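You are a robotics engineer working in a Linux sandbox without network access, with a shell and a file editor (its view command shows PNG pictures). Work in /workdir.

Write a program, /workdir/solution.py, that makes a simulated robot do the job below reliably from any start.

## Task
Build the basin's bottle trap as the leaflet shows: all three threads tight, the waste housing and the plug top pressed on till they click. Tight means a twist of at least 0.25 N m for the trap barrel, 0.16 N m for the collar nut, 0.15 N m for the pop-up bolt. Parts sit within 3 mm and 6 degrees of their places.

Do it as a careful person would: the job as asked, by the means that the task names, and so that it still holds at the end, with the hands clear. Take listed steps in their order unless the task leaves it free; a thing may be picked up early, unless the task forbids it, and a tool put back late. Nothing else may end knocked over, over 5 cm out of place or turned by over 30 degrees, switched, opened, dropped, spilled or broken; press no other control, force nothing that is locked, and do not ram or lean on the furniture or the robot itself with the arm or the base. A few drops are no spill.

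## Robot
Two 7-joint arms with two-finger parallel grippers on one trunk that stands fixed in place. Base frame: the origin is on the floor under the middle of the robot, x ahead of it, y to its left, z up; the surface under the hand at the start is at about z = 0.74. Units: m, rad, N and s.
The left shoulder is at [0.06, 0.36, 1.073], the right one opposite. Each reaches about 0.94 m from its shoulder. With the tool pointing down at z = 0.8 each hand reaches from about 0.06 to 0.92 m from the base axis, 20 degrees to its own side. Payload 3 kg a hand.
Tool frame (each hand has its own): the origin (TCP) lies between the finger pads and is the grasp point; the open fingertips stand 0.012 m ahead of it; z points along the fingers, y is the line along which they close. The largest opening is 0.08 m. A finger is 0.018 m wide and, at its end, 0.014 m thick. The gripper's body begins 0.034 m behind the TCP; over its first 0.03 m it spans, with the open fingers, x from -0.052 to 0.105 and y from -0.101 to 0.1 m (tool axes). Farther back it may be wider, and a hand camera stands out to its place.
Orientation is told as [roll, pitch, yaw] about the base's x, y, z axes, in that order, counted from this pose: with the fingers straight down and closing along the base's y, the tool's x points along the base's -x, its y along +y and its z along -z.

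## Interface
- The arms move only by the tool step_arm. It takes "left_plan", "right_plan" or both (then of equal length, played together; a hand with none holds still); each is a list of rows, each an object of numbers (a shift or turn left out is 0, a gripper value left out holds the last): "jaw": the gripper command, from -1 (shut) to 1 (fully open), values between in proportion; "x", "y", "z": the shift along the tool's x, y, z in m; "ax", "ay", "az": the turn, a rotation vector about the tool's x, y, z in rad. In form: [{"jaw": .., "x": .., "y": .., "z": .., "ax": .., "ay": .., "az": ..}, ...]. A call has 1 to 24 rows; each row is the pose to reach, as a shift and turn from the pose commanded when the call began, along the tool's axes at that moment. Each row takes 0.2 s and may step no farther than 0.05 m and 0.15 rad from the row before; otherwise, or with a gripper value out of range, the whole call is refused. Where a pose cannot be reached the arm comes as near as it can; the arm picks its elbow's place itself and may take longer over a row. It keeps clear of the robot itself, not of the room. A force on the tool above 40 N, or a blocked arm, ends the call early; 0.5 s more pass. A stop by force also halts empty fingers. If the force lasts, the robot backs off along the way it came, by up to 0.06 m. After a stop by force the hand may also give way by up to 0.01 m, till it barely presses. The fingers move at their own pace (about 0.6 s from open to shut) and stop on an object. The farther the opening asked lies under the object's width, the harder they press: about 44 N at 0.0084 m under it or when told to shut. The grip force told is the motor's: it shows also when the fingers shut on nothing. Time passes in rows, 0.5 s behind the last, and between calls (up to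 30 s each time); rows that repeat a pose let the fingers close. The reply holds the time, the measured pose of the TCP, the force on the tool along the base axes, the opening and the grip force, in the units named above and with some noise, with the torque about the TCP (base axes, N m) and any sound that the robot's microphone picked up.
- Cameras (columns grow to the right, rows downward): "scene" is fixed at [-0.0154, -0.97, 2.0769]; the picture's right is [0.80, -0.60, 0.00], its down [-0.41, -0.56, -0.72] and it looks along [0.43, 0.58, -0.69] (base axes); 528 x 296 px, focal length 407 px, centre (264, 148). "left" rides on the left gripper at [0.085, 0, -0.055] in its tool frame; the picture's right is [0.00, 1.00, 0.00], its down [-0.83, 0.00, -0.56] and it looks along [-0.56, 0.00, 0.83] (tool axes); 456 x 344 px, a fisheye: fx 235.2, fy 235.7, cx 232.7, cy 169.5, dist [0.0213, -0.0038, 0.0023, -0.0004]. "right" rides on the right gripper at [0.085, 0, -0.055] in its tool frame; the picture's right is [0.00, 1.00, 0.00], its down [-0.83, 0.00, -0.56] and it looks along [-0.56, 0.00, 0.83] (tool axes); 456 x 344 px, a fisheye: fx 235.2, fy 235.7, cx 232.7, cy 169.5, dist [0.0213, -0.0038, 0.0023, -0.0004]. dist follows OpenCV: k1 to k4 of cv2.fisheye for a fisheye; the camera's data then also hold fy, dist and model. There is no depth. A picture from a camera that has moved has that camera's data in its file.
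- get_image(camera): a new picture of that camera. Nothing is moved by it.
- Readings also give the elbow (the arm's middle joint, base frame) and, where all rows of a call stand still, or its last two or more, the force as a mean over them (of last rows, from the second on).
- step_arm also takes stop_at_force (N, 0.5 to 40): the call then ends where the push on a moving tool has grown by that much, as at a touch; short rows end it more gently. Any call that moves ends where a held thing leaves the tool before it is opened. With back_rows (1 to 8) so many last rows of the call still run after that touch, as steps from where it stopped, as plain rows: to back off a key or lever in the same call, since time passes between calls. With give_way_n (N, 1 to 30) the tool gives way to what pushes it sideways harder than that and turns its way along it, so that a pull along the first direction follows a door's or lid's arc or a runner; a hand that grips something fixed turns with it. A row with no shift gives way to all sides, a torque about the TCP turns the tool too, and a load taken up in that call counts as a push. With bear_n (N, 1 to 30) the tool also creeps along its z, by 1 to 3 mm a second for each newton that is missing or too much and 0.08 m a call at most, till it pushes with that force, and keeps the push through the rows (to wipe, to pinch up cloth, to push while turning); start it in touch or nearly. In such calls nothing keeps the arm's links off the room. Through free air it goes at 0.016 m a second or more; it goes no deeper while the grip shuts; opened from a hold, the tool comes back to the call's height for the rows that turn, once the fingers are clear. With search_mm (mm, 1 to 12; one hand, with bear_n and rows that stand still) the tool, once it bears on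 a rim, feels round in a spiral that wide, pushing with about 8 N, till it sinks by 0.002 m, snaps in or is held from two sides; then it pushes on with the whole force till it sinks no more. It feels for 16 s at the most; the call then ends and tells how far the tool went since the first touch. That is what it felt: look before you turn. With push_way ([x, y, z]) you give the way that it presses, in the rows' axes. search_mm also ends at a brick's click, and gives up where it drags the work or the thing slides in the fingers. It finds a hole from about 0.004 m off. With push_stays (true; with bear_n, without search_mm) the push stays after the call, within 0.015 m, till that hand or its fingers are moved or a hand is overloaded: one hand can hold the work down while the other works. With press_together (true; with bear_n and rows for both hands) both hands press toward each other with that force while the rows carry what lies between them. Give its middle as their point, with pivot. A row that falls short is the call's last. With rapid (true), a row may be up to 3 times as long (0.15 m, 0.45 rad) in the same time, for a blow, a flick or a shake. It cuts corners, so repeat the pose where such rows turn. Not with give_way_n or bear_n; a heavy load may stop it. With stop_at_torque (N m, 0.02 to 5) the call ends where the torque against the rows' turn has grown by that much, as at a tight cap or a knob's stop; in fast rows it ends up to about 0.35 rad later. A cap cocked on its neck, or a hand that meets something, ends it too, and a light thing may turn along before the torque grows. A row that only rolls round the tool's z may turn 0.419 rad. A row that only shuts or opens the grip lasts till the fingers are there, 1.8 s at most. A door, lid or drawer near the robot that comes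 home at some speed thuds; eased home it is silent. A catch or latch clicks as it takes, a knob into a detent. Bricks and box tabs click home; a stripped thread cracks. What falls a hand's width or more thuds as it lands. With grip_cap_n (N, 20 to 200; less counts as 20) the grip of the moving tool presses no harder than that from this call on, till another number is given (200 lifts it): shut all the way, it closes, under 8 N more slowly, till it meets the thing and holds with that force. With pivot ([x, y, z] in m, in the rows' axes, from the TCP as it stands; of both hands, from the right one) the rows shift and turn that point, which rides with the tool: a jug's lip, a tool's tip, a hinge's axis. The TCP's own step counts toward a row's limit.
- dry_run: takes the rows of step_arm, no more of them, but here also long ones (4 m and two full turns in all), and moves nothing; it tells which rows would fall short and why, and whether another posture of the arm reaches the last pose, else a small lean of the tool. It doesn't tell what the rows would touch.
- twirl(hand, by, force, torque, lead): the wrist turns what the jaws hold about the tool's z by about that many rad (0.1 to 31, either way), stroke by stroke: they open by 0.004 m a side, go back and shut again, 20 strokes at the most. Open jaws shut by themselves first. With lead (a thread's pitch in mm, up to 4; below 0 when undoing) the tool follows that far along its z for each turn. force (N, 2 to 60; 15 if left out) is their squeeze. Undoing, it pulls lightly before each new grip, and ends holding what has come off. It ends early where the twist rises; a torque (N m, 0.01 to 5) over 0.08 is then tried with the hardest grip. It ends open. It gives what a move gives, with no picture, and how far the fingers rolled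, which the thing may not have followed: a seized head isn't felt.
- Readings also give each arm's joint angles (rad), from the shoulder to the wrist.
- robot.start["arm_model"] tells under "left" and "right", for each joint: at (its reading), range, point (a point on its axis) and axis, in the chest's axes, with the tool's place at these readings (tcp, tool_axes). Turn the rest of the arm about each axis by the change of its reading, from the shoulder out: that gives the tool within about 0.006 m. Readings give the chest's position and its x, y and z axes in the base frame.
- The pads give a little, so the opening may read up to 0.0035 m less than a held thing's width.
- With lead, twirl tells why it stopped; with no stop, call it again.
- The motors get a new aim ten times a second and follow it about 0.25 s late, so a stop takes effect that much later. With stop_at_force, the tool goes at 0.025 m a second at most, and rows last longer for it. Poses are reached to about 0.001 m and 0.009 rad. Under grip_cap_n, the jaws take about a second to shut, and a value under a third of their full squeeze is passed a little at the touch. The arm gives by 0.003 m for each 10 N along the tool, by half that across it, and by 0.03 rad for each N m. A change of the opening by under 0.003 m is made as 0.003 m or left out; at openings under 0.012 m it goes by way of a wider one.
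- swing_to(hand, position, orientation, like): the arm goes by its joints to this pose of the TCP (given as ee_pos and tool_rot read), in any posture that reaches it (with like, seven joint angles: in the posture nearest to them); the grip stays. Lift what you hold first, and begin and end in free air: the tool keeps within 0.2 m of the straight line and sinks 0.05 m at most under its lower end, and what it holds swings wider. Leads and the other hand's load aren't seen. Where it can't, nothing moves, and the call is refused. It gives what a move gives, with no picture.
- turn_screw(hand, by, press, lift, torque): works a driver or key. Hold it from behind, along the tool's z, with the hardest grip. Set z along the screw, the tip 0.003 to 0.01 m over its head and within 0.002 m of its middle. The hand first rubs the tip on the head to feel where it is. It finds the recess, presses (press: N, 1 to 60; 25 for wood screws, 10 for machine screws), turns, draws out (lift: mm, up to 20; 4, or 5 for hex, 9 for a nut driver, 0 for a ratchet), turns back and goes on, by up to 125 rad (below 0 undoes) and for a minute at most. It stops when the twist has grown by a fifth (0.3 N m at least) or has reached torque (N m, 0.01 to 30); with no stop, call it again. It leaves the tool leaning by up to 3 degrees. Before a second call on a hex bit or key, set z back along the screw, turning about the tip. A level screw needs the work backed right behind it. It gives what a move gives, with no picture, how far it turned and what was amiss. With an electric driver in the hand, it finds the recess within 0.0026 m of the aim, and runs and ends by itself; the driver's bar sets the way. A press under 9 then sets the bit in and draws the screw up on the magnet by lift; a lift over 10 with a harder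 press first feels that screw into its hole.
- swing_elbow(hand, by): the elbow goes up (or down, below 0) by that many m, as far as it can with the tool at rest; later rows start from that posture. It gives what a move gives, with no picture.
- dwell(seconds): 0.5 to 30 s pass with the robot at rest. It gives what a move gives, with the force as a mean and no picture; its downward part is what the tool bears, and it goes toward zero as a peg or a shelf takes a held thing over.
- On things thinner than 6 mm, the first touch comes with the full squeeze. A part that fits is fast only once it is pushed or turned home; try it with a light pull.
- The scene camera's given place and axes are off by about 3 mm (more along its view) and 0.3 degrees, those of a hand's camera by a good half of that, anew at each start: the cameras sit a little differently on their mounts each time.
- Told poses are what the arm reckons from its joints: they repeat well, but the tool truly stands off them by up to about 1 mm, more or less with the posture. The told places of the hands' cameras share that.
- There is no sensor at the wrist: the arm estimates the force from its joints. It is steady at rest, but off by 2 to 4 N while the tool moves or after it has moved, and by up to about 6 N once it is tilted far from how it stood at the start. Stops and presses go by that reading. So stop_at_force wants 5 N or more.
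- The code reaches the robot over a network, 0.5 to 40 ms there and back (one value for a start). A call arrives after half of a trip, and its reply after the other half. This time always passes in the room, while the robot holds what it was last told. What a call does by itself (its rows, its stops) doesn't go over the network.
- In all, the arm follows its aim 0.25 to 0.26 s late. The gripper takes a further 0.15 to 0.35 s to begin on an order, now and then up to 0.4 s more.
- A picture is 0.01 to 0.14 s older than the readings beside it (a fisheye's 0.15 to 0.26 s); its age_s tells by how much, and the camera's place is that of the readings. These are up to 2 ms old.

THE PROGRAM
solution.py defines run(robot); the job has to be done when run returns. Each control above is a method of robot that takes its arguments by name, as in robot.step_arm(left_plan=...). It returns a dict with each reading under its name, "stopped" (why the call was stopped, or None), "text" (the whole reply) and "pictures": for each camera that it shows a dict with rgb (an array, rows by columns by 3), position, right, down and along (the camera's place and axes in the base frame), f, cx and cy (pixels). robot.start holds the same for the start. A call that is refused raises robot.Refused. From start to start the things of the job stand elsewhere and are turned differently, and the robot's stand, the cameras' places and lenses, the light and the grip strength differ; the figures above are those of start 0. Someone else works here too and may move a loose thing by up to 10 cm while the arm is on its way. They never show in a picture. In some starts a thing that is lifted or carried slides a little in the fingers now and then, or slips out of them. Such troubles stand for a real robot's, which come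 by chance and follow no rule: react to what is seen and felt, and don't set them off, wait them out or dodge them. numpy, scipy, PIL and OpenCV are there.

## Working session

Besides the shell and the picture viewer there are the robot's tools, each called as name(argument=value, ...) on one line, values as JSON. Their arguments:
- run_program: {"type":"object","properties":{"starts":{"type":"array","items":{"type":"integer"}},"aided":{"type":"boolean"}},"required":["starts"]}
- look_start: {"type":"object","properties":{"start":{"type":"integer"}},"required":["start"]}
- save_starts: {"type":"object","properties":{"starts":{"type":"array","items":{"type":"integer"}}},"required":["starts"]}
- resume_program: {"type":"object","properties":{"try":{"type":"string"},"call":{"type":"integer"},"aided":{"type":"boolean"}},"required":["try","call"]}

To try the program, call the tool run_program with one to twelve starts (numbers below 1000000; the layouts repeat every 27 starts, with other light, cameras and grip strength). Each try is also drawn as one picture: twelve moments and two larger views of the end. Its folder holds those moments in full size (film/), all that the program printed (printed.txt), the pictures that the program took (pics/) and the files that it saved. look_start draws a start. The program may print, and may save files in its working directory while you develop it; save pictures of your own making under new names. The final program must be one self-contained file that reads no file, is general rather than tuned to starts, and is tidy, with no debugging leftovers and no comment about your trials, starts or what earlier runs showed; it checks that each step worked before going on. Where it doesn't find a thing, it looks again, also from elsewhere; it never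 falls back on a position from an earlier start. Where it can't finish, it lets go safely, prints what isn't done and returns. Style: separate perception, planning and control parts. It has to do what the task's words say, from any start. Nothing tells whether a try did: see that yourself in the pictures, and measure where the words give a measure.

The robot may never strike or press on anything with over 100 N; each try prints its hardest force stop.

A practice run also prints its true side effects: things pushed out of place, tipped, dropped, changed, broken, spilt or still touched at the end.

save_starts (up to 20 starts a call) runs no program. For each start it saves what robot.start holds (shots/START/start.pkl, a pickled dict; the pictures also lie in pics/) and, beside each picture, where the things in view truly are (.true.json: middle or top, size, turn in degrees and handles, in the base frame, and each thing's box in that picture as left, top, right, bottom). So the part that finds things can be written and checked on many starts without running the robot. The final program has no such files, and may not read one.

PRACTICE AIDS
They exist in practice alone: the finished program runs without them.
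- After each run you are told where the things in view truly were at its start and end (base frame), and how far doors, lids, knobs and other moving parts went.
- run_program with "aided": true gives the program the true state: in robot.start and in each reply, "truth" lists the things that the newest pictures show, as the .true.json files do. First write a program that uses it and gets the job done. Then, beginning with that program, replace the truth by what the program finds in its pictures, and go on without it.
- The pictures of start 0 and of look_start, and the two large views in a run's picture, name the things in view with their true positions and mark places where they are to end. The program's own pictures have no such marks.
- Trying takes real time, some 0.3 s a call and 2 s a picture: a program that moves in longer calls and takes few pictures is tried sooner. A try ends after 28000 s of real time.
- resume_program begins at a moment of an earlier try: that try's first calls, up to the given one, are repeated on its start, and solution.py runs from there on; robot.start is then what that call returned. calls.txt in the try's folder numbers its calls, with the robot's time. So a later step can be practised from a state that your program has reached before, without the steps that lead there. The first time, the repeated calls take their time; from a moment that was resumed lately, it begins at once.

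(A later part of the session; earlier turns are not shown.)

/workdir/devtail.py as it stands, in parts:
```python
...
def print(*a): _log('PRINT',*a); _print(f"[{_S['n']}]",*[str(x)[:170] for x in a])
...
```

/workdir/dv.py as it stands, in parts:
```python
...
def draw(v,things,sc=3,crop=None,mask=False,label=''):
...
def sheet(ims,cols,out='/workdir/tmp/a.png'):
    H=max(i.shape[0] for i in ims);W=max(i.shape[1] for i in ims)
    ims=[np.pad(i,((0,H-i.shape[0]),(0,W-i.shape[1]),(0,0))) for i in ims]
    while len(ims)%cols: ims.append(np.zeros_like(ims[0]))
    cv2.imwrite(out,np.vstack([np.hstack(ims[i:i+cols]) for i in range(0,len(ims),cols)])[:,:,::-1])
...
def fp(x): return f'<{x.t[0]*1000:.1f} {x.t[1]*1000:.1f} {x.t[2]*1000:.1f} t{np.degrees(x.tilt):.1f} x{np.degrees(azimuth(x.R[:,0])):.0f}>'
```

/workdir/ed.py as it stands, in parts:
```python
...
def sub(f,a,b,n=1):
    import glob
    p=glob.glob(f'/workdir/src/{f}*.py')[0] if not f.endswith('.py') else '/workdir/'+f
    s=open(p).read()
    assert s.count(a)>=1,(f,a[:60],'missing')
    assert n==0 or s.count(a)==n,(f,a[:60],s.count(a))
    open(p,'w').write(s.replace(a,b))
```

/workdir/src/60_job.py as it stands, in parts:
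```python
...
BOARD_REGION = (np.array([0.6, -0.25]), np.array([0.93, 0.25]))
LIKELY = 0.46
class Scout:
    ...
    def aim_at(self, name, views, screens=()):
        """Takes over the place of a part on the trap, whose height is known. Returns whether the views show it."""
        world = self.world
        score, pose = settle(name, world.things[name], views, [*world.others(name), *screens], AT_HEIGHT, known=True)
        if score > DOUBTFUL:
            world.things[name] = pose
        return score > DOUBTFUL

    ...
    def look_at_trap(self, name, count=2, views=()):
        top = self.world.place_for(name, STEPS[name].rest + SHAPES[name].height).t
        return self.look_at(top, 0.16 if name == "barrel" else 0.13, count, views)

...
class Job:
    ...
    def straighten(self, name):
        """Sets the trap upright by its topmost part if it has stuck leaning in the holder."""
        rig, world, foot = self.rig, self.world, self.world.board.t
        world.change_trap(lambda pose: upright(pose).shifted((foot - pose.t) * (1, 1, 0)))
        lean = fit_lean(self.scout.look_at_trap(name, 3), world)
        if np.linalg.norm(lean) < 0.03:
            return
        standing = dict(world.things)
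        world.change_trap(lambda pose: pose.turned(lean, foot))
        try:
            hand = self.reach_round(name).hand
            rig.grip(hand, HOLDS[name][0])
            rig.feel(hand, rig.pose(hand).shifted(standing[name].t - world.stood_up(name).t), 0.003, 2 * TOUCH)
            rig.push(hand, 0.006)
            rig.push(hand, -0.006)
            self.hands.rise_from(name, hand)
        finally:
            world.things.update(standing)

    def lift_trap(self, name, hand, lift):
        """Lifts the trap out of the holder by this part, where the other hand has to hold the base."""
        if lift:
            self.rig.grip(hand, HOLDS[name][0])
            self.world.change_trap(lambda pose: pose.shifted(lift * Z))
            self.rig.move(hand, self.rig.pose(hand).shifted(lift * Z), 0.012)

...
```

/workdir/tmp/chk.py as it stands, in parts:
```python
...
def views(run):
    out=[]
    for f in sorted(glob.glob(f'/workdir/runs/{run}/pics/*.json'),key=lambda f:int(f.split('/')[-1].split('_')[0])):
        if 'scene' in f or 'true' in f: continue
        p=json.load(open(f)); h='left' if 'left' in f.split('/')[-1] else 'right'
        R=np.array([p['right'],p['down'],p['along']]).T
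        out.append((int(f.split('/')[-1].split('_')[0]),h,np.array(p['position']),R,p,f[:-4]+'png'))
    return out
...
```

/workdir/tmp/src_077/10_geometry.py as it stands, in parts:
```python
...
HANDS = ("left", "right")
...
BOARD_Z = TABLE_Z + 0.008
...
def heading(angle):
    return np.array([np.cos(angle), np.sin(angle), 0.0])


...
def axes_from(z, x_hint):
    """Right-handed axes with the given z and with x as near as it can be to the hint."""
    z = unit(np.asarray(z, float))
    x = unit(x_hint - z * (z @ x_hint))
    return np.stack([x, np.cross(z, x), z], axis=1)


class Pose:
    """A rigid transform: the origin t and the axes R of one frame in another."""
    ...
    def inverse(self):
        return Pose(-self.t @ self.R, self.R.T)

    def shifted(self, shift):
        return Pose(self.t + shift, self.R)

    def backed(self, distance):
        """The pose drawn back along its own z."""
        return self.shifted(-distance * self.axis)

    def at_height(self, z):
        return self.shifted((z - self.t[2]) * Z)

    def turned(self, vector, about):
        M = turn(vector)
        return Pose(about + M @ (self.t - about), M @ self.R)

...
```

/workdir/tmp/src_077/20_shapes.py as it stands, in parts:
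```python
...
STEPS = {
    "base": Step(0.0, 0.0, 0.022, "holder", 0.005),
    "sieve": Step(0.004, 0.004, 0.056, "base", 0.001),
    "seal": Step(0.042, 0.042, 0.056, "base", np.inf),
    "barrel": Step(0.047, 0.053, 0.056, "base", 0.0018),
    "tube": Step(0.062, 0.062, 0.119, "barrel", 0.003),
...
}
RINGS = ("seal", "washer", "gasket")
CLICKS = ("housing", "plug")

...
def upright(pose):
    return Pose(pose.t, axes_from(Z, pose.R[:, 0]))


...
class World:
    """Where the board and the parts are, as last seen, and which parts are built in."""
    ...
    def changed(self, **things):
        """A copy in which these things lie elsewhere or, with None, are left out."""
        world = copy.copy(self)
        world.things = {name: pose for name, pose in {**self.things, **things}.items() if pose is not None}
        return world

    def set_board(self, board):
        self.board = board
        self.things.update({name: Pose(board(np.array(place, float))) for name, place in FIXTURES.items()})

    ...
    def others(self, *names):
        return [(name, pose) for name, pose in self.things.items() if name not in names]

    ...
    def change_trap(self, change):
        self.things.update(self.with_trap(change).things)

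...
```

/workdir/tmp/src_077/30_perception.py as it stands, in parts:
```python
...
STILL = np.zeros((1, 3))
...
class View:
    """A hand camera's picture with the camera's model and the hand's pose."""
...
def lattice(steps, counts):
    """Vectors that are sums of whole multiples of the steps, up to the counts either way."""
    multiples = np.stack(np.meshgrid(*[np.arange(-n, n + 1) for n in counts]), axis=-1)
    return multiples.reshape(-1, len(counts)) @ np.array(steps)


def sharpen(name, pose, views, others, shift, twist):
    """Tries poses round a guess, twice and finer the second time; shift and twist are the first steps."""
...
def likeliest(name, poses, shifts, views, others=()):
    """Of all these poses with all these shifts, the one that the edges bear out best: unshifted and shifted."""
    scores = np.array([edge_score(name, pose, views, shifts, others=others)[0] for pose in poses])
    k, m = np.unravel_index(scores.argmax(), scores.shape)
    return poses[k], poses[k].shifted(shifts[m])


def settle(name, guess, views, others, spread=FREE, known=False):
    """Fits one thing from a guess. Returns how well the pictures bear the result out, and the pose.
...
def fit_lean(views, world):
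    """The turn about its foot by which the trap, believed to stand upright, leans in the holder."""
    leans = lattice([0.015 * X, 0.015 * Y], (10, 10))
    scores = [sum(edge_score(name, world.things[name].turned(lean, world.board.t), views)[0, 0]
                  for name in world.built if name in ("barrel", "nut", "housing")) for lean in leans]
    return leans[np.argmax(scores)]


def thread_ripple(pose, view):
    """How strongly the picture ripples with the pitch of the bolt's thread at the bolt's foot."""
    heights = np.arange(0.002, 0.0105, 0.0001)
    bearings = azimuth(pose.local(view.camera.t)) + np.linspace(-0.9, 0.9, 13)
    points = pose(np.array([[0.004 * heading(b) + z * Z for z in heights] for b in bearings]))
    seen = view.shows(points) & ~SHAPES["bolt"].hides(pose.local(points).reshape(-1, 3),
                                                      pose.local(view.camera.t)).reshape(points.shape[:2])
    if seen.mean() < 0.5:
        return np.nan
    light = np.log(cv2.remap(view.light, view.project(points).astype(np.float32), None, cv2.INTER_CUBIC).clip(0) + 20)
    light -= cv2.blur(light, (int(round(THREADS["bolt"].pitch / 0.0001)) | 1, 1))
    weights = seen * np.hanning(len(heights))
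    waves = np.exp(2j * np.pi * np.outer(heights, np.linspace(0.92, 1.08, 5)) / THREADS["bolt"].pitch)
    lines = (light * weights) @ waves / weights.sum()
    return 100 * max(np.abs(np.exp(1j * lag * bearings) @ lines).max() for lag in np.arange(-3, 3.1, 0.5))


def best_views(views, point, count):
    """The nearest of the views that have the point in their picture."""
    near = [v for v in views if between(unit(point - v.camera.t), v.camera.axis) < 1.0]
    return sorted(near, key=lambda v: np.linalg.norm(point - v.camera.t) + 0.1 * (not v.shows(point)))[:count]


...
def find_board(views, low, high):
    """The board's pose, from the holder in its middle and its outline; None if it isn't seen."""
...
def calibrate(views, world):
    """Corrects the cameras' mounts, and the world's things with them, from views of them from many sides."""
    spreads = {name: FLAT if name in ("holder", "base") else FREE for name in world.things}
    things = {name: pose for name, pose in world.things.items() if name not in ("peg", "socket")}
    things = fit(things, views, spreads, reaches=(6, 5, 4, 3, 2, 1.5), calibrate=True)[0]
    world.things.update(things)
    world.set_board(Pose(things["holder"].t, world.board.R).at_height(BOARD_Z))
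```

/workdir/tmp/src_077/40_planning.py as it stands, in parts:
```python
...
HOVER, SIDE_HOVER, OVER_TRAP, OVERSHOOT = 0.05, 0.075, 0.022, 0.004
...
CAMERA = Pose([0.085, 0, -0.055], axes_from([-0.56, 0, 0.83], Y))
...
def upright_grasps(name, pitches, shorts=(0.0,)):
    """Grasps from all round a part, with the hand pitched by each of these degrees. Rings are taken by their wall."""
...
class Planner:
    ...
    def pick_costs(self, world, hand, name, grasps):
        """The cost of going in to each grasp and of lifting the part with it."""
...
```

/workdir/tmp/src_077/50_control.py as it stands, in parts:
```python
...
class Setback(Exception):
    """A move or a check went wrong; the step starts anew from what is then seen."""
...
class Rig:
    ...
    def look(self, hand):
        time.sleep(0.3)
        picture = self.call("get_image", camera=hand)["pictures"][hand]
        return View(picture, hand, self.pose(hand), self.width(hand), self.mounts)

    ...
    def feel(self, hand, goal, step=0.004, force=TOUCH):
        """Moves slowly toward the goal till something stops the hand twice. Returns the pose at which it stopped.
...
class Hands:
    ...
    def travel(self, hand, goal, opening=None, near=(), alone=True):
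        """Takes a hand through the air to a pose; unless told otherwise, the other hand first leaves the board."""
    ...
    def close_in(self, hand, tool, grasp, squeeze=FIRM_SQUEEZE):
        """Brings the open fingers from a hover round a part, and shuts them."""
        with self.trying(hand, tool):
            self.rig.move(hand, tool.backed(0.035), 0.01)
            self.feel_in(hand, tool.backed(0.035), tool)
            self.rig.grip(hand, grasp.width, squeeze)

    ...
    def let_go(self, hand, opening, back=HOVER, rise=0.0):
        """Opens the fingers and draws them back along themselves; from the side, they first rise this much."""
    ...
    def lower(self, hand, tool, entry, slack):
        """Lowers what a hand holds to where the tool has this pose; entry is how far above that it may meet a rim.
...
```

```bash
cd /workdir && sed -n '/^class Planner/,$p' src/40_planning.py
```

```text
class Planner:
    """Chooses hand poses that an arm reaches and that keep clear of the things in the world."""

    def __init__(self, start):
        chest = Pose(start["chest position"], np.array(start["chest axes"], float).T)
        self.arms = {hand: Kinematics(start["arm_model"][hand], chest) for hand in HANDS}
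        self.shunned = []

    def setbacks(self, hand, way):
        """How often the hand has had a setback at or near a pose of this way."""
        return sum(any((np.array(tool.gap(pose)) < (0.02, 0.3)).all() for pose in way)
                   for each, tool in self.shunned if each == hand)

    @staticmethod
    def room(world, points, radii, near=(), other_hand=None):
        """For rows of balls: their least distance from the floor and the things named near, and from all else."""
        tight = (points[..., 2] - radii - world.floor(points, 0.001)).min(axis=1)
        wide = np.full(len(points), 0.05)
        low, high = points.min(axis=(0, 1)), points.max(axis=(0, 1))
        for name, pose in world.things.items():
            shape, middle = SHAPES[name], world.middle(name)
            if np.linalg.norm(middle - np.clip(middle, low, high)) < shape.bound + 0.09:
                ray = points - middle
                rows, cols = np.nonzero(np.einsum("...i,...i", ray, ray) < (shape.bound + 0.025 + radii) ** 2)
                distance = shape.distance(pose.local(points[rows, cols])) - radii[cols]
                np.minimum.at(tight if name in near else wide, rows, distance + 0.0008 * (name in near))
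        if other_hand:
            wide = np.minimum(wide, (hand_distance(points, *other_hand) - radii).min(axis=1) - 0.002)
        return tight, wide

    @staticmethod
    def easel_depth(world, points, radii):
        """How far rows of balls reach into the space behind the board in which the leaflet's easel may stand."""
        if world.board is None:
            return np.zeros(len(points))
        x, y, z = np.moveaxis(world.board.local(points), 2, 0)
        depth = np.minimum.reduce([x - 0.14 - 0.3 * z, y + 0.35, 0.14 - y, 0.275 - z]) + radii
        return np.maximum(depth.max(axis=1), 0)

    def hand_room(self, world, tools, opening, near=(), other_hand=None, load=None):
        """The room round a hand at each pose, as in room, and its depth in the easel's space."""
        centres, radii = hand_probes(opening, load)
        results = []
        for first in range(0, len(tools), 100):
            points = np.array([tool(centres) for tool in tools[first:first + 100]])
            results.append((*self.room(world, points, radii, near, other_hand), self.easel_depth(world, points, radii)))
        return [np.concatenate(column) for column in zip(*results)]

    def arm_costs(self, world, hand, tools):
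        """The strain on an arm at each tool pose; infinite where it doesn't reach or its forearm has no room."""
        strain, places, _ = self.arms[hand].solve(tools)
        shares = np.linspace(0, 0.5, 6)[:, None]
        forearm = places[:, 4, None] * (1 - shares) + places[:, 3, None] * shares
        points = np.concatenate([forearm, (places[:, 4, None] + places[:, 6, None]) / 2], axis=1)
        radii = np.full(points.shape[1], 0.068)
        room = np.minimum(*self.room(world, points, radii))
        return np.where(room < 0, np.inf, strain + 100 * self.easel_depth(world, points, radii))

    def costs(self, world, hand, ways, opening, near=(), other_hand=None, slack=0.0):
        """The cost of each way, a list of tool poses of which the first and the last have to be in reach."""
        cost, alive = np.zeros(len(ways)), np.arange(len(ways))
        shoulder = self.arms[hand].shoulder
        cost[[np.linalg.norm(way[0].backed(WRIST).t - shoulder) > ARM_LENGTH for way in ways]] = np.inf
        for k in range(len(ways[0]) if ways else 0):
            alive = np.flatnonzero(np.isfinite(cost))
            if len(alive):
                tight, wide, easel = self.hand_room(world, [ways[i][k] for i in alive], opening, near, other_hand)
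                here = 3 * np.maximum(1 - wide / 0.014, 0) ** 2 + 80 * easel - 500 * np.minimum(tight, 0)
                here[(np.minimum(tight, wide) < -slack) | (easel > 0.075)] = np.inf
                cost[alive] = np.maximum(cost[alive], here)
        for k in {0, len(ways[0]) - 1} if ways else ():
            alive = np.flatnonzero(np.isfinite(cost))
            if len(alive):
                cost[alive] += self.arm_costs(world, hand, [ways[i][k] for i in alive]) / 2
        return cost + [4 * self.setbacks(hand, way) for way in ways]

    def pick_costs(self, world, hand, name, grasps):
        """The cost of going in to each grasp and of lifting the part with it."""
        pose, cost = world.things[name], np.full(len(grasps), np.inf)
        tools = [pose @ grasp.tool for grasp in grasps]
        for opening in {grasp.opening for grasp in grasps}:
            chosen = [i for i, g in enumerate(grasps) if g.opening == opening and tools[i].axis[2] < -0.55]
            ways = [[tools[i], tools[i].shifted(0.03 * Z), *map(tools[i].backed, (0.005, 0.011, 0.02, HOVER))]
                    for i in chosen]
            near = [name, *world.built] if name in world.built else [name]
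            cost[chosen] = self.costs(world.changed(**{name: None}), hand, ways, opening, near)
            own = [i for i in chosen if np.isfinite(cost[i])]
            if own:
                alone = world.changed(**dict.fromkeys(set(world.things) - {name}))
                cost[own] += np.where(self.hand_room(alone, [tools[i] for i in own], opening, near)[0] < 0, np.inf, 0)
        return cost + [grasp.cost + 0.6 * between(tool.axis, -Z) for grasp, tool in zip(grasps, tools)]

    def put_costs(self, world, hand, name, grasp, targets, slack=0.0):
        """The cost of coming down to each of the part's target poses, letting go and drawing back."""
        tools = [target @ grasp.tool for target in targets]
        rise = max(STEPS[name].entry + BOARD_Z - targets[0].t[2], 0) if world.is_at_trap(targets[0]) else 0
        ways = [[tool, tool.backed(0.025), tool.backed(HOVER), tool.shifted((rise + 0.04) * Z)] for tool in tools]
        return self.costs(world.changed(**{name: None}), hand, ways, release_opening(grasp), world.built, slack=slack)

    def carry(self, world, name, grasps, targets):
        """The cheapest way for one hand to take a part to one of the targets; None if there is none."""
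        best = None
        for hand in HANDS if targets else ():
            picks, kinds = self.pick_costs(world, hand, name, grasps), {}
            for i in np.argsort(picks):
                if not np.isfinite(picks[i]) or len(kinds) >= 10 or (best and picks[i] > best.cost):
                    break
                grasp = grasps[i]
                kind = (round(grasp.tool.R[2, 0], 2), round(grasp.tool.R[2, 1], 2), round(grasp.tool.t[2], 3),
                        np.sign(np.round(grasp.tool.t @ grasp.tool.R[:, 1], 3)))
                if kind in kinds:
                    continue
                kinds[kind] = puts = self.put_costs(world, hand, name, grasp, targets)
                if np.isfinite(puts.min()) and (best is None or picks[i] + puts.min() < best.cost):
                    best = Carry(picks[i] + puts.min(), hand, grasp, targets)
        return best

    def free_spots(self, world, name, count=4):
        """Places on the board with room round them, in easy reach and away from the trap; the best first."""
        local = lattice([0.015 * X, 0.015 * Y], (6, 21))
        spots = world.board(local)
        room = np.minimum.reduce([
            *(np.linalg.norm((spots[:, None] - pose(SHAPES[thing].skin[::9]))[..., :2], axis=2).min(axis=1)
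              for thing, pose in world.others(name)),
            *(np.linalg.norm(np.maximum(np.abs(local[:, :2] - at) - RAILS_HALF, 0), axis=1) + 0.01 for at in RAILS),
            np.linalg.norm(local[:, :2] - DISC, axis=1) - 0.005,
            (BOARD_HALF - np.abs(local[:, :2])).min(axis=1) + 0.02])
        reach = np.min([np.linalg.norm((spots - arm.shoulder)[:, :2], axis=1) for arm in self.arms.values()], axis=0)
        merit = (np.minimum(room, SHAPES[name].bound + 0.03) - 0.5 * np.maximum(reach - 0.72, 0)
                 - np.maximum(0.14 - np.linalg.norm(local, axis=1), 0) - 0.03 * np.linalg.norm(local, axis=1))
        if name in world.things:
            merit -= np.maximum(0.06 - np.linalg.norm((spots - world.middle(name))[:, :2], axis=1), 0)
        merit[room < SHAPES[name].radius + 0.012] = -np.inf
        chosen = []
        while len(chosen) < count and np.isfinite(merit.max()):
            chosen.append(spots[merit.argmax()])
            merit[np.linalg.norm(spots - chosen[-1], axis=1) < 0.07] = -np.inf
        return chosen

    def resting_targets(self, world, name, R):
        """Poses with the attitude R, spun about the vertical, in which a part rests on a free spot of the board."""
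        shape, rest = SHAPES[name], world.changed(**{name: None})
        middle = R @ shape.middle
        foot = Pose([-middle[0], -middle[1], -(shape.skin @ R[2]).min()], R)
        targets = [foot.turned(spin * Z, 0 * Z).shifted(spot)
                   for spot in self.free_spots(world, name) for spin in SPINS]
        if not targets:
            return []
        points = np.array([target(shape.skin[::3]) for target in targets])
        tight, wide = self.room(rest, points, np.zeros(points.shape[1]))
        on_board = (np.abs(world.board.local(points)[..., :2]) < BOARD_HALF).all(axis=(1, 2))
        return [target for target, ok in zip(targets, (tight > -0.001) & (wide > 0.012) & on_board) if ok]

    def spots_for(self, world, hand, name, grasp, rested, planned):
        """Targets for putting a held part down: as planned, else as it rested or as it hangs, or a little higher."""
        attitudes = nearest_rest(name, rested), DOWN @ grasp.tool.R.T
        spares = ([target.shifted(lift * Z) for target in self.resting_targets(world, name, R)]
                  for lift, R in product((0.0, 0.004, 0.01, 0.02), attitudes))
        for targets in chain([planned], spares):
            if targets and np.isfinite(self.put_costs(world, hand, name, grasp, targets, 0.003).min()):
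                return targets
        return []

    def handover(self, world, giver, name, given):
        """Where to hold a part out, top foremost, and how the other hand takes it crosswise; None if it can't."""
        toward, best = unit(self.arms[other(giver)].shoulder - self.arms[giver].shoulder), (np.inf, None)
        grasps = [top_grasp(name, azimuth(given.tool.R[:, 1]) + spin, 0.0) for spin in (0, np.pi)]
        for x, z, spin in product((0.46, 0.54), (1.0, 1.08), SPINS):
            part = Pose([x, 0, z], axes_from(toward, Z) @ turn(spin * Z))
            beside = (part @ given.tool, given.opening)
            giving = self.costs(world, giver, [[beside[0]]], given.opening)[0]
            for grasp in grasps if giving < best[0] else ():
                way = [part @ grasp.tool, (part @ grasp.tool).backed(SIDE_HOVER)]
                cost = giving + self.costs(world, other(giver), [way], grasp.opening, (), beside)[0]
                best = min(best, (cost, (part, grasp)), key=itemgetter(0))
        return best[1]

    def to_trap(self, world, name):
        """The best way to take a part from where it rests straight onto the trap."""
        grasps = placing_grasps(name)
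        height = stop_height(name, grasps[0].tool.inverse()) + OVERSHOOT * (name in RINGS)
        return self.carry(world, name, grasps, spun(world.place_for(name, height)))

    def to_free_spot(self, world, name):
        """The best way to take a part to where there is room: standing if it can, else as it rests now."""
        pose, carry = world.things[name], None
        if name in RINGS and world.is_at_trap(pose):
            carry = self.carry(world, name, hanging_grasps(name, pose), self.resting_targets(world, name, pose.R))
        if carry:
            return carry._replace(targets=[])
        if 0 in RESTS[name]:
            carry = self.carry(world, name, placing_grasps(name), self.resting_targets(world, name, np.eye(3)))
        for lift in (0.0, 0.005):
            carry = carry or self.carry(world, name, shifting_grasps(name, pose), [
                target.shifted(lift * Z) for target in self.resting_targets(world, name, nearest_rest(name, pose))])
        return carry

    def will_be_blocked(self, world, name):
        """Whether the trap, grown up to this part's step, will stand in the way of taking it."""
        later = world.before(name)
        if "barrel" in later.built:
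            toward = azimuth(world.middle(name) - world.board.t)
            later.things["barrel"] = Pose(later.things["barrel"].t, turn(toward * Z))
        carry = self.to_trap(later, name)
        return carry is None or carry.cost > carry.grasp.cost + 3.0

    def sweep(self, world, hand, name, other_hand=None, hover=HOVER):
        """The widest sweep of a hand round an upright part that it holds from above; None if there is none."""
        foot, best = world.stood_up(name), None
        spins = -np.linspace(0, 2 * np.pi, 48, endpoint=False)
        for pitch in np.radians([0, 4, -4, 8, -8, 13, -13]):
            grasps = [top_grasp(name, spin, pitch) for spin in spins]
            ways = [[(foot @ grasp.tool).shifted(height * Z) for height in (0, hover)] for grasp in grasps]
            costs = self.costs(world.changed(**{name: None}), hand, ways, grasps[0].opening, world.built, other_hand)
            run = longest_run(costs < 3.0)
            trim = max(len(run) - 34, 0)
            run = run[trim // 2:len(run) - (trim + 1) // 2]
            angle = (len(run) - 1) * 2 * np.pi / len(spins)
            if angle > (best.angle if best else 0) + 0.5:
                best = Sweep(np.median(costs[run]) + 10 * abs(pitch) + 2 / angle, hand, grasps[run[0]].tool, angle)
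            if angle > (0.9 if other_hand else 2.5):
                break
        return best

    def side_grasps(self, world, name):
        """The ways in which a hand can hold the trap from the side against a twist on this part; the best first."""
        held, found = THREADS[name].counter, []
        for hand, lift in product(HANDS, (0.05, 0.065, 0.085, 0.11) if held == "base" else (0.0,)):
            raised = world.with_trap(lambda pose: pose.shifted(lift * Z))
            part = upright(raised.things[held])
            grasps = counter_grasps(held)
            if held != "barrel":
                grasps = [grasp._replace(tool=spin @ grasp.tool) for grasp in grasps for spin in spun(Pose())]
            ways = [[(part @ grasp.tool).backed(back) for back in (0, 0.025, 0.05, SIDE_HOVER)] for grasp in grasps]
            inward = np.array([azimuth(way[0].axis) for way in ways]) * -np.sign(self.arms[hand].shoulder[1])
            costs = self.costs(raised, hand, ways, grasps[0].opening, world.built) + 25 * lift
            if lift:
                costs += self.costs(world, hand, [way[-1:] for way in ways], grasps[0].opening, world.built) / 4
            costs += np.where(np.abs(inward - 1.15) < 0.75, 2 * (inward - 1.2) ** 2, np.inf)
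            found += [Counter(cost, hand, grasp, lift, None) for cost, grasp in zip(costs, grasps) if np.isfinite(cost)]
        return sorted(found, key=lambda counter: counter.cost)

    def counter(self, world, name):
        """The best way to hold the trap with one hand and twist this part with the other; None if there is none."""
        best, tried = None, dict.fromkeys(HANDS, 0)
        for counter in self.side_grasps(world, name):
            tried[counter.hand] += 1
            if tried[counter.hand] <= 4 and (best is None or counter.cost < best.cost - 2.0):
                raised = world.with_trap(lambda pose: pose.shifted(counter.lift * Z))
                side = upright(raised.things[THREADS[name].counter]) @ counter.grasp.tool
                beside, hover = (side, counter.grasp.opening), max(HOVER - counter.lift, 0)
                sweep = self.sweep(raised, other(counter.hand), name, beside, hover)
                if sweep and (best is None or counter.cost + sweep.cost < best.cost):
                    best = counter._replace(cost=counter.cost + sweep.cost, sweep=sweep)
        return best

    def outlet_turn(self, world, name):
        """How far, clockwise, the trap had best be turned for a hand to hold it; None if no turn will do."""
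        angles = np.arange(0, 2 * np.pi, np.pi / 12 if name == "nut" else np.pi / 4)
        worlds = [world.with_trap(lambda pose: pose.turned(-angle * Z, pose.t)) for angle in angles]
        rough = np.array([min((side.cost for side in self.side_grasps(turned, name)), default=np.inf)
                          for turned in worlds])
        rough += 0.3 * np.minimum(np.maximum(np.roll(rough, 1), np.roll(rough, -1)), 5) + 1.5 * (angles > 0)
        best = (np.inf, None)
        for k in np.argsort(rough)[:5]:
            counter = self.counter(worlds[k], name) if np.isfinite(rough[k]) else None
            if counter and rough[k] + counter.sweep.cost < best[0]:
                best = (rough[k] + counter.sweep.cost, angles[k])
        return best[1]

    def press_poses(self, world, name, tried=()):
        """Poses for pressing on a part's top with the fingertips: (cost, hand, tool) for each.

        They are cheaper across the ways that were tried, and with a finger on the high side of a part that is askew.
        """
        pose, options = world.things[name], []
        top, askew = pose(SHAPES[name].height * Z), np.cross(Z, pose.axis)

        def aim(tool):
            return 2 * sum(abs(tool.R[:, 1] @ t.R[:, 1]) for t in tried) + 12 * abs(tool.R[:, 1] @ askew)

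        for hand, pitch in product(HANDS, np.radians([0, -7, 7, -14, 14])):
            tip = np.array([-PAD_HALF * np.sign(pitch), 0, 0.012])
            tools = [Pose(top - pointing(spin, pitch) @ tip, pointing(spin, pitch)) for spin in SPINS]
            ways = [[tool.shifted(0.003 * Z), tool.shifted(HOVER * Z)] for tool in tools]
            costs = self.costs(world.changed(**{name: None}), hand, ways, PRESS_OPENINGS[name], world.built)
            options += [(cost + 8 * abs(pitch) + aim(tool), hand, tool)
                        for cost, tool in zip(costs, tools) if np.isfinite(cost)]
        return options

    def viewpoints(self, world, point, distance, other_hand=None, pitches=(0, -18, 18, 34), bearings=(0.0,)):
        """Tool poses from which a hand's camera has a free view of a point: (cost, hand, tool) for each."""
        tools = []
        for spin, pitch, bearing in product(SPINS, np.radians(pitches), bearings):
            R = pointing(spin, pitch)
            sight = R @ turn(bearing * Y) @ CAMERA.axis
            eye = point - distance * sight
            line = point - np.outer(np.arange(0.04, distance, 0.01), sight)
            hidden = any(SHAPES[name].hides(pose.local(line[:1]), pose.local(eye))[0]
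                         for name, pose in world.things.items() if name in world.built)
            if not (hidden or other_hand and hand_distance(line, *other_hand).min() < 0.015):
                tools.append(Pose(eye - R @ CAMERA.t, R))
        found = []
        for hand in HANDS:
            costs = self.costs(world, hand, [[tool] for tool in tools], 0.08, (), other_hand, -0.005)
            found += [(cost + between(tool.axis, -Z), hand, tool)
                      for cost, tool in zip(costs, tools) if np.isfinite(cost)]
        return found

    def way_up(self, world, start, opening, load, other_hand):
        """The step aside and the rise that leave a hemmed-in hand the most room; none if it is above the things."""
        def room(corners):
            path = [pose for a, b in pairwise([start, *corners]) for pose in leg_between(a, b)] or [start]
            return np.min(self.hand_room(world, path, opening, (), other_hand, load)[:2])

        level = max(world.trap_top(), BOARD_Z + 0.1) + 0.05
        if start.t[2] > level - 0.01:
            return []
        asides = [start] + [start.shifted(far * heading(spin)) for far in (0.012, 0.03) for spin in SPINS[::2]]
        best = max(([aside, aside.at_height(level)] for aside in asides), key=room)
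        return best if room(best) > min(room([]) - 0.002, 0.002) else []

    def routes(self, world, hand, start, goal, opening, load=None, near=(), other_hand=None):
        """Yields ways from one tool pose to another that keep clear of the world, the more direct ones first.

        Away from its ends, a way keeps the hand and its load higher than any loose part stands.
        """
        arm = self.arms[hand]
        ends = np.minimum(*self.hand_room(world, [start, goal], opening, near, other_hand, load)[:2])
        joints = arm.solve([start, goal])[2]
        roll = (joints[1, 6] - joints[0, 6]) * np.sign(arm.axes[6, 2])
        swing = azimuth(goal.t - arm.shoulder) - azimuth(start.t - arm.shoulder)
        short = wrap(lean_and_spin(goal.R)[1] - lean_and_spin(start.R)[1])
        laps = sorted((0, -1, 1), key=lambda n: abs(short + 2 * np.pi * n - roll - swing))[:2]
        lying = [name for name in world.loose() if not world.is_at_trap(world.things[name])]
        tops = max([BOARD_Z + 0.025, *map(world.top, lying)]) + 0.008
        centres, radii = hand_probes(opening, load)
        for lap, corners in product(laps, detours(start, goal, arm.shoulder)):
            legs = [leg_between(a, b, lap * (k == len(corners) // 2 - 1)) for k, (a, b) in enumerate(pairwise(corners))]
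            path = [pose for leg in legs for pose in leg]
            if not path:
                yield [[goal]]
                return
            away = np.array([[p.gap(end)[0] + 0.05 * p.gap(end)[1] for end in (start, goal)] for p in path])
            crossing = [p for leg in legs[2:-2] or legs for p in leg
                        if min(np.linalg.norm((p.t - end.t)[:2]) for end in (start, goal)) > 0.04]
            if any((p(centres)[:, 2] - radii).min() < tops for p in crossing):
                continue
            tight, wide, easel = self.hand_room(world, path, opening, near, other_hand, load)
            needed = np.minimum((ends - 0.002 + 0.15 * away).min(axis=1), 0.016)
            if (np.minimum(tight, wide) >= needed).all() and (easel <= max(easel[0], easel[-1]) + 0.004).all():
                places = arm.solve(path[::3])[1][:, 4:]
                if np.minimum(*self.room(world, places, np.full(3, 0.06))).min() > 0:
                    yield [leg for leg in legs if leg]


def other(hand):
    return HANDS[1 - HANDS.index(hand)]


def release_opening(grasp):
    return 0.0125 if grasp.width < 0.01 else min(grasp.width + 0.009, grasp.opening)


def stop_height(name, held):
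    """The height over the board at which a part's foot stops as it is lowered; held is its pose in the hand."""
    corners = np.array([(x, 0, 0.012) for x in (-PAD_HALF, PAD_HALF)])
    return max(STEPS[name].rest, FINGER_STOPS.get(name, 0) - held.local(corners)[:, 2].min())
```

```bash
cd /workdir && sed -n '1,26p;150,190p' src/40_planning.py && sed -n '/^def calibrate/,/^def /p;/^def nearest_rest/,/^def /p' src/30_perception.py && sed -n 1,32p src/10_geometry.py && sed -n 95,122p src/10_geometry.py; cat ed.py; cat runs/077_start547/pics/297_left.json
```

```text
# ======================================================================
# Planning
# ======================================================================

DOWN = np.diag([-1.0, 1.0, -1.0])
HOVER, SIDE_HOVER, OVER_TRAP, OVERSHOOT = 0.05, 0.075, 0.022, 0.004
# The wrist lies so far behind the TCP, and can be at most so far from the shoulder.
WRIST, ARM_LENGTH = 0.207, 0.815
CAMERA = Pose([0.085, 0, -0.055], axes_from([-0.56, 0, 0.83], Y))
BODY_BOXES = [(-0.019, 0.019, -0.101, 0.101, -0.06, -0.034), (-0.03, 0.03, -0.101, 0.101, -0.1, -0.06),
              (-0.052, -0.028, -0.016, 0.016, -0.075, -0.04), (0.03, 0.08, -0.01, 0.01, -0.095, -0.068),
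              (0.078, 0.105, -0.013, 0.013, -0.08, -0.048)]
FINGER_BOXES = [(-0.009, 0.009, 0.0, 0.014, -0.007, 0.012), (-0.009, 0.009, 0.001, 0.02, -0.02, -0.007),
                (-0.009, 0.009, 0.003, 0.028, -0.034, -0.02)]

# How a hand holds a part: the tool's pose in the part's frame, the width held and the opening on the way in.
Grasp = namedtuple("Grasp", "tool width opening cost")
Carry = namedtuple("Carry", "cost hand grasp targets")
# A clockwise sweep of a hand round an upright part; first is the tool's pose at its start, from the part's foot.
Sweep = namedtuple("Sweep", "cost hand first angle")
# How one hand holds the trap, lifted so far, while the other twists a part on it.
Counter = namedtuple("Counter", "cost hand grasp lift sweep")


        return strain, places, joints


def grasp_at(centre, spin, pitch, width, gap, short=0.0, cost=0.0):
    """A grasp with the pads' middle at the centre, or so much short of it."""
    tool = Pose(centre, pointing(spin, pitch)).backed(PAD_CENTRE + short)
    return Grasp(tool, width, min(width + 2 * gap, 0.08), cost)


def top_grasp(name, spin, pitch, gap=0.006, short=0.0):
    """A grasp at the height at which a part can be held as it is put into the trap."""
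    width, lowest = HOLDS[name]
    centre = (lowest + PAD_HALF * (abs(np.cos(pitch)) + abs(np.sin(pitch))) - short * np.cos(pitch)) * Z
    cost = 1.2 * abs(pitch) + 150 * short + (0.006 - gap) * 200 + (pitch < -0.6)
    return grasp_at(centre, spin, pitch, width, gap, short, cost)


def upright_grasps(name, pitches, shorts=(0.0,)):
    """Grasps from all round a part, with the hand pitched by each of these degrees. Rings are taken by their wall."""
    if name not in RINGS:
        return [top_grasp(name, *choice) for choice in product(SPINS, np.radians(pitches), (0.006, 0.0032), shorts)]
    grasps, offset = [], SHAPES[name].radius - HOLDS[name][0] / 2
    for spin, pitch, side in product(SPINS, np.radians(pitches), (-1, 1)):
        grasp = top_grasp(name, spin, pitch, 0.0052)
        deeper = min(PAD_HALF * abs(np.sin(pitch)), HOLDS[name][1] - 0.0015)
        shift = side * offset * grasp.tool.R[:, 1] - deeper * Z
        grasps.append(grasp._replace(tool=grasp.tool.shifted(shift), cost=7 * abs(pitch)))
    return grasps


def placing_grasps(name):
    """The grasps with which a part may be put on upright."""
    if name in RINGS:
        return upright_grasps(name, (0, -5, 5, -10, 10, -15, 15, -21, 21))
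    grasps = upright_grasps(name, (0, -8, 8, -16, 16, -26, 26, 38))
    if name not in ("flange", "plug"):
        grasps += upright_grasps(name, (52, 65, 78, 90), (0, 0.0035, 0.0065))
    return grasps


def shifting_grasps(name, pose):
def nearest_rest(name, pose):
    """The axes nearest to the pose's with which a part stands or lies on a level floor."""
    up = pose.R[2]
    ups = [rest.R[2] for tilt in RESTS[name] if tilt % 90 < 5 for rest in resting_poses(name, tilt)]
    if SHAPES[name].round:
        ups = [np.hypot(u[0], u[1]) * heading(azimuth(up)) + u[2] * Z for u in ups]
    best = max(ups, key=lambda u: u @ up)
    return pose.R @ turn(unit(np.cross(best, up)) * between(best, up))


def dropped(name, pose, world):
def calibrate(views, world):
    """Corrects the cameras' mounts, and the world's things with them, from views of them from many sides."""
    spreads = {name: FLAT if name in ("holder", "base") else FREE for name in world.things}
    things = {name: pose for name, pose in world.things.items() if name not in ("peg", "socket")}
    things = fit(things, views, spreads, reaches=(6, 5, 4, 3, 2, 1.5), calibrate=True)[0]
    world.things.update(things)
    world.set_board(Pose(things["holder"].t, world.board.R).at_height(BOARD_Z))
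"""Builds a basin's bottle trap from its loose parts with two arms.

Perception fits solids of revolution to the edges in the hand cameras' pictures.
Planning picks grasps and hand poses that the arms reach and that touch nothing.
Control moves the arms, guards every contact and works the threads.
The job goes through the leaflet's steps and checks each before the next.
"""
import copy
import time
from collections import namedtuple
from contextlib import contextmanager
from functools import partial
from itertools import chain, islice, pairwise, product
from operator import itemgetter

import cv2
import numpy as np
from scipy.spatial.transform import Rotation

# ======================================================================
# Geometry
# ======================================================================

X, Y, Z = np.eye(3)
HANDS = ("left", "right")
TABLE_Z = 0.740
BOARD_Z = TABLE_Z + 0.008
BOARD_HALF = np.array([0.1275, 0.37])
PAD_CENTRE, PAD_HALF = 0.003, 0.009
SPINS = np.linspace(0, 2 * np.pi, 24, endpoint=False)



    def at_height(self, z):
        return self.shifted((z - self.t[2]) * Z)

    def turned(self, vector, about):
        M = turn(vector)
        return Pose(about + M @ (self.t - about), M @ self.R)

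    def gap(self, other):
        """Distance and angle to another pose."""
        return np.linalg.norm(other.t - self.t), np.linalg.norm(turn_of(self.R.T @ other.R))

    def toward(self, other, share):
        return Pose(self.t + share * (other.t - self.t), self.R @ turn(share * turn_of(self.R.T @ other.R)))

    @property
    def axis(self):
        return self.R[:, 2]

    @property
    def tilt(self):
        return between(self.axis, Z)


def spun(pose, spins=SPINS):
    """The pose turned about the vertical through its origin by each of the angles."""
    return [pose.turned(spin * Z, pose.t) for spin in spins]

import sys
def sub(f,a,b,n=1):
    import glob
    p=glob.glob(f'/workdir/src/{f}*.py')[0] if not f.endswith('.py') else '/workdir/'+f
    s=open(p).read()
    assert s.count(a)>=1,(f,a[:60],'missing')
    assert n==0 or s.count(a)==n,(f,a[:60],s.count(a))
    open(p,'w').write(s.replace(a,b))
{"position": [0.7176, 0.1057, 1.005], "right": [0.9654, 0.261, 0.0018], "down": [0.2148, -0.7985, 0.5624], "along": [0.1481, -0.5425, -0.8269], "f": 235.2, "cx": 232.7, "cy": 169.5, "fy": 235.7, "dist": [0.0213, -0.0038, 0.0023, -0.0004], "model": "fisheye", "age_s": 0.158}
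```

```bash
cd /workdir && python - <<'E'
import sys; sys.path.insert(0,'/workdir')
from ed import sub
sub('20','''RINGS = ("seal", "washer", "gasket")
''','''# How the trap may lean on the holder's rim: its tilt, and how far its foot is then raised and set back.
PERCHES = ((0.2, 0.013, 0.002), (0.28, 0.0145, 0.002), (0.36, 0.013, 0.004), (0.43, 0.0117, 0.0066))
RINGS = ("seal", "washer", "gasket")
''')
sub('30','''def thread_ripple(pose, view):''','''def fit_perched(views, world):
    """Fits the barrel of a trap that leans on the holder's rim."""
    foot, shifts = world.board.t, lattice(0.0015 * np.eye(3), (2, 2, 2))
    seat = Pose(foot + STEPS["barrel"].seat * Z, upright(world.things["barrel"]).R)
    poses = [seat.turned(tilt * heading(spin), foot).shifted(rise * Z - back * heading(spin - np.pi / 2))
             for (tilt, rise, back), spin in product(PERCHES, np.arange(0, 2 * np.pi, 0.1))]
    pose = likeliest("barrel", poses, shifts, views)[1]
    poses = [pose.turned(spin * pose.axis, pose.t) for spin in np.arange(0, 2 * np.pi, 0.07)]
    pose = likeliest("barrel", poses, shifts, views)[1]
    return settle("barrel", sharpen("barrel", pose, views, (), 0.001, 0.03), views, (), known=True)


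def thread_ripple(pose, view):''')
sub('40','''    def will_be_blocked(self, world, name):''','''    def righting(self, leaning, standing):
        """The hand and the grasp that hold the barrel in both these worlds; None if there are none."""
        grasps = upright_grasps("barrel", (0, -13, 13, -26, 26))
        costs = np.array([sum(self.pick_costs(world, hand, "barrel", grasps) for world in (leaning, standing))
                          for hand in HANDS])
        k, m = np.unravel_index(costs.argmin(), costs.shape)
        return (HANDS[k], grasps[m]) if np.isfinite(costs[k, m]) else None

    def will_be_blocked(self, world, name):''')
sub('60','''        lean = fit_lean(self.scout.look_at_trap(name, 3), world)
''','''        views = self.scout.look_at_trap(name, 3)
        if name == "barrel":
            score, pose = fit_perched(views, world)
            if score > LIKELY and pose.tilt > 0.15:
                return self.take_off_rim(pose)
        lean = fit_lean(views, world)
''')
sub('60','''    def lift_trap(self, name, hand, lift):''','''    def take_off_rim(self, leaning):
        """Takes a trap that leans on the holder's rim by its barrel, which has this pose, and sets it back in."""
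        rig, hands, world = self.rig, self.hands, self.world
        world.things["barrel"] = seat = Pose(world.board.t + STEPS["barrel"].seat * Z, upright(leaning).R)
        standing = world.changed()
        try:
            world.change_trap(lambda pose: leaning @ seat.inverse() @ pose)
            plan = self.planner.righting(world, standing)
            if plan is None:
                raise Setback("no hand can take the leaning trap")
            hand, grasp = plan
            hands.travel(hand, (leaning @ grasp.tool).backed(HOVER), grasp.opening, world.built)
            self.scout.aim_at("barrel", [rig.look(hand)])
            try:
                hands.close_in(hand, world.things["barrel"] @ grasp.tool, grasp)
                rig.feel(hand, rig.pose(hand).shifted(0.007 * Z))
                rig.feel(hand, (seat @ grasp.tool).shifted((STEPS["base"].entry + 0.006) * Z))
                hands.lower(hand, seat @ grasp.tool, STEPS["base"].entry, STEPS["base"].slack)
            finally:
                hands.let_go(hand, grasp.opening)
        finally:
            world.things.update(standing.things)

    def lift_trap(self, name, hand, lift):''')
E
cat > tmp/p1.py <<'E'
import sys,time; sys.path.insert(0,'/workdir/tmp')
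from chk import *
def mk(run):
    mounts={h:Pose() for h in HANDS}; out={}
    for n,h,c,R,p,f in views(run):
        p=dict(p); p['rgb']=np.array(Image.open(f).convert('RGB'))
        u,_,vv=np.linalg.svd(R); tool=Pose(c,u@vv)@Pose(CAMERA.t,axes_from([-0.56,0,0.83],Y)).inverse()
        v=View(p,h,tool,0.08,mounts); v.rgb=p['rgb']; v.n=n; out[n]=v
    return out
if __name__=='__main__':
    V=mk('077_start547'); ks=sorted(V); print(ks[:20])
    w=World(); vs=[V[k] for k in ks[:6]]
    b=find_board(vs,*BOARD_REGION); w.set_board(b); print(fp(b))
    s,base=settle("base",Pose(b.t),best_views(vs,b.t,4),w.others()); w.things['base']=upright(base).at_height(BOARD_Z)
    calibrate([V[k] for k in ks[:14]],w); print(fp(w.board))
    w.built=['base','barrel']; w.things['barrel']=Pose(w.board.t+0.047*Z)
    ims=[]
    for trio in ((297,300,305),(308,311,315),(334,338,341),(371,374,378),(443,446,449),(626,629,632),(259,263,267),(205,210,216)):
        vs=[V[k] for k in trio]; t=time.time(); s,p=fit_perched(vs,w); print(trio,round(s,2),fp(p),np.round((p(-0.047*Z)-w.board.t)*1000,1),round(time.time()-t,1))
        ims+=[draw(v,{'barrel':p},2,(p(0.04*Z),70)) for v in vs[:2]]
    sheet(ims,6)
E
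python tmp/p1.py
```

```text
[0, 5, 9, 12, 18, 21, 25, 29, 32, 36, 39, 46, 50, 54, 57, 67, 70, 77, 81, 84]
<738.9 18.7 748.0 t0.0 x0>
<741.4 19.2 748.0 t0.0 x0>
(297, 300, 305) 0.6 <745.1 6.5 804.5 t24.1 x14> [-2.6  5.4 13.6] 11.1
(308, 311, 315) 0.66 <744.7 6.7 803.8 t24.6 x-79> [-3.7  5.7 13. ] 11.5
(334, 338, 341) 0.58 <746.1 6.2 803.7 t25.5 x14> [-3.   5.7 13.3] 11.2
(371, 374, 378) 0.63 <746.5 6.0 803.7 t26.6 x18> [-3.2  6.1 13.7] 10.6
(443, 446, 449) 0.57 <747.6 4.9 801.1 t28.5 x15> [-3.7  5.8 11.8] 9.4
(626, 629, 632) 0.62 <749.2 4.2 802.9 t31.7 x-82> [-4.6  6.4 14.9] 10.1
(259, 263, 267) 0.27 <741.4 19.6 809.7 t11.0 x169> [ 8.9 -1.4 15.6] 13.5
(205, 210, 216) 0.39 <740.7 19.8 807.6 t6.9 x112> [ 3.7  4.2 13. ] 17.2
```

View /workdir/tmp/a.png

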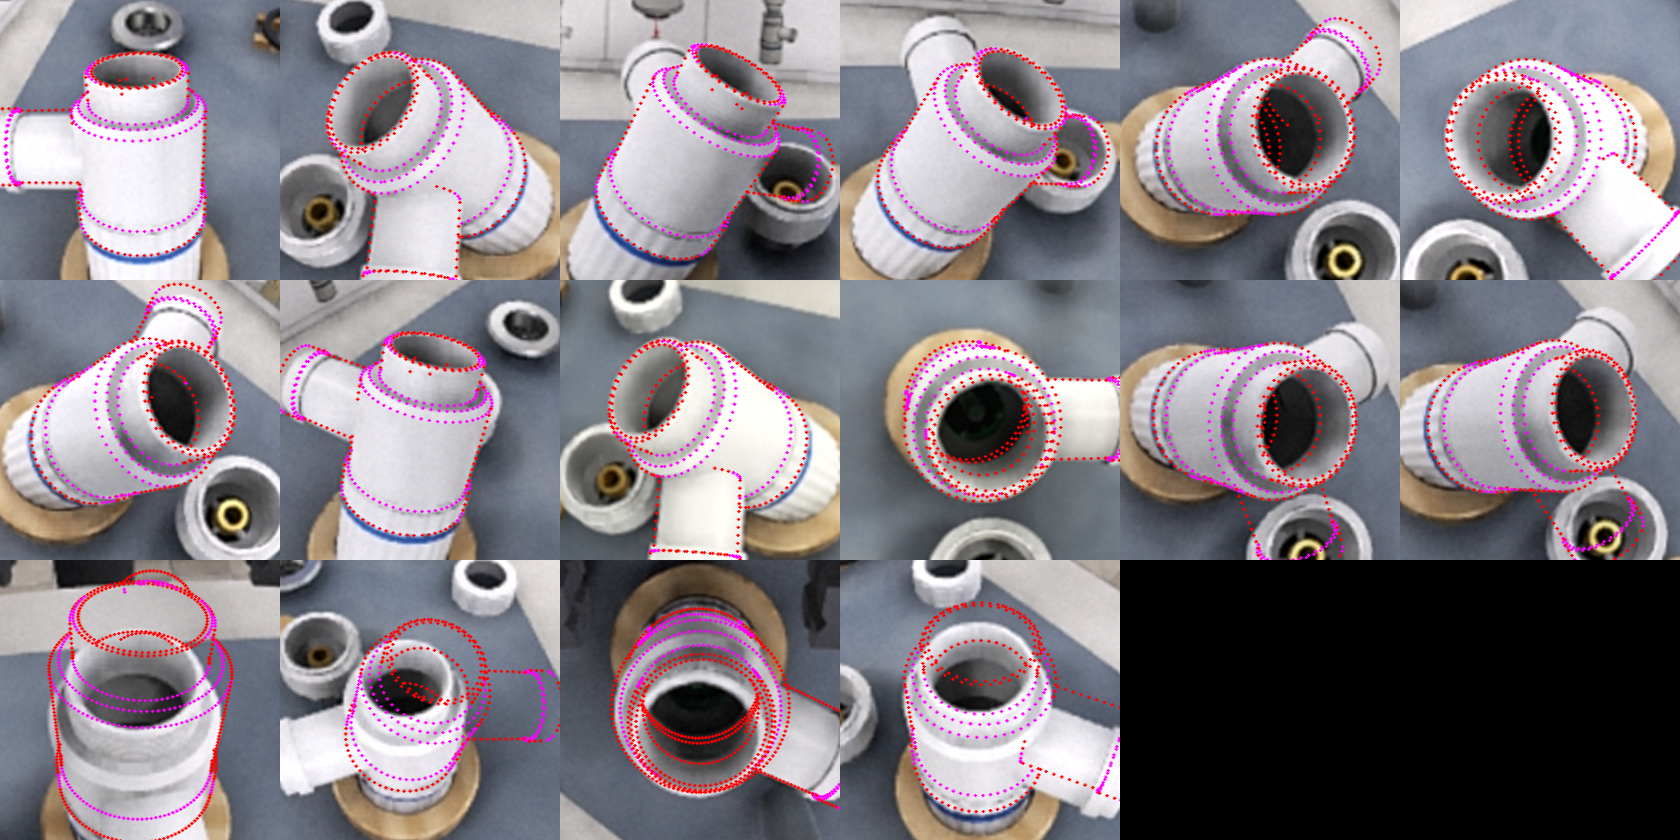

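```bash
cd /workdir && python - <<'E'
import sys; sys.path.insert(0,'/workdir')
from ed import sub
sub('20','''PERCHES = ((0.2, 0.013, 0.002), (0.28, 0.0145, 0.002), (0.36, 0.013, 0.004), (0.43, 0.0117, 0.0066))''',
'''PERCHES = ((0.2, 0.013, 0.002), (0.31, 0.014, 0.003), (0.42, 0.0125, 0.006), (0.52, 0.014, 0.007))''')
sub('30','''    pose = likeliest("barrel", poses, shifts, views)[1]
    poses = [pose.turned(spin * pose.axis, pose.t) for spin in np.arange(0, 2 * np.pi, 0.07)]
    pose = likeliest("barrel", poses, shifts, views)[1]
    return settle("barrel", sharpen("barrel", pose, views, (), 0.001, 0.03), views, (), known=True)
''','''    body = sharpen("barrel", likeliest("barrel", poses, shifts, views)[1], views, (), 0.001, 0.03)
    body = settle("barrel", body, views, ())[1]
    poses = [body.turned(spin * body.axis, body.t) for spin in np.arange(0, 2 * np.pi, 0.05)]
    return settle("barrel", likeliest("barrel", poses, STILL, views)[1], views, (), known=True)
''')
E
python tmp/p1.py
```

```text
[0, 5, 9, 12, 18, 21, 25, 29, 32, 36, 39, 46, 50, 54, 57, 67, 70, 77, 81, 84]
<738.9 18.7 748.0 t0.0 x0>
<741.4 19.2 748.0 t0.0 x0>
(297, 300, 305) 0.6 <745.1 6.5 804.5 t24.1 x14> [-2.5  5.4 13.6] 10.9
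(308, 311, 315) 0.65 <744.6 6.7 803.8 t24.6 x15> [-3.9  5.7 13.1] 11.9
(334, 338, 341) 0.58 <746.1 6.2 803.7 t25.5 x14> [-3.   5.6 13.2] 10.9
(371, 374, 378) 0.63 <746.5 6.0 803.7 t26.6 x18> [-3.2  6.1 13.7] 11.1
(443, 446, 449) 0.57 <747.7 4.7 801.2 t28.3 x15> [-3.5  5.5 11.8] 10.2
(626, 629, 632) 0.65 <747.4 4.8 803.3 t33.0 x16> [-7.7  7.1 15.9] 11.2
(259, 263, 267) 0.26 <736.6 20.2 807.8 t7.4 x166> [ 1.1 -0.6 13.2] 12.8
(205, 210, 216) 0.42 <739.8 18.6 806.9 t5.6 x111> [ 1.9  2.5 12.1] 16.1
```

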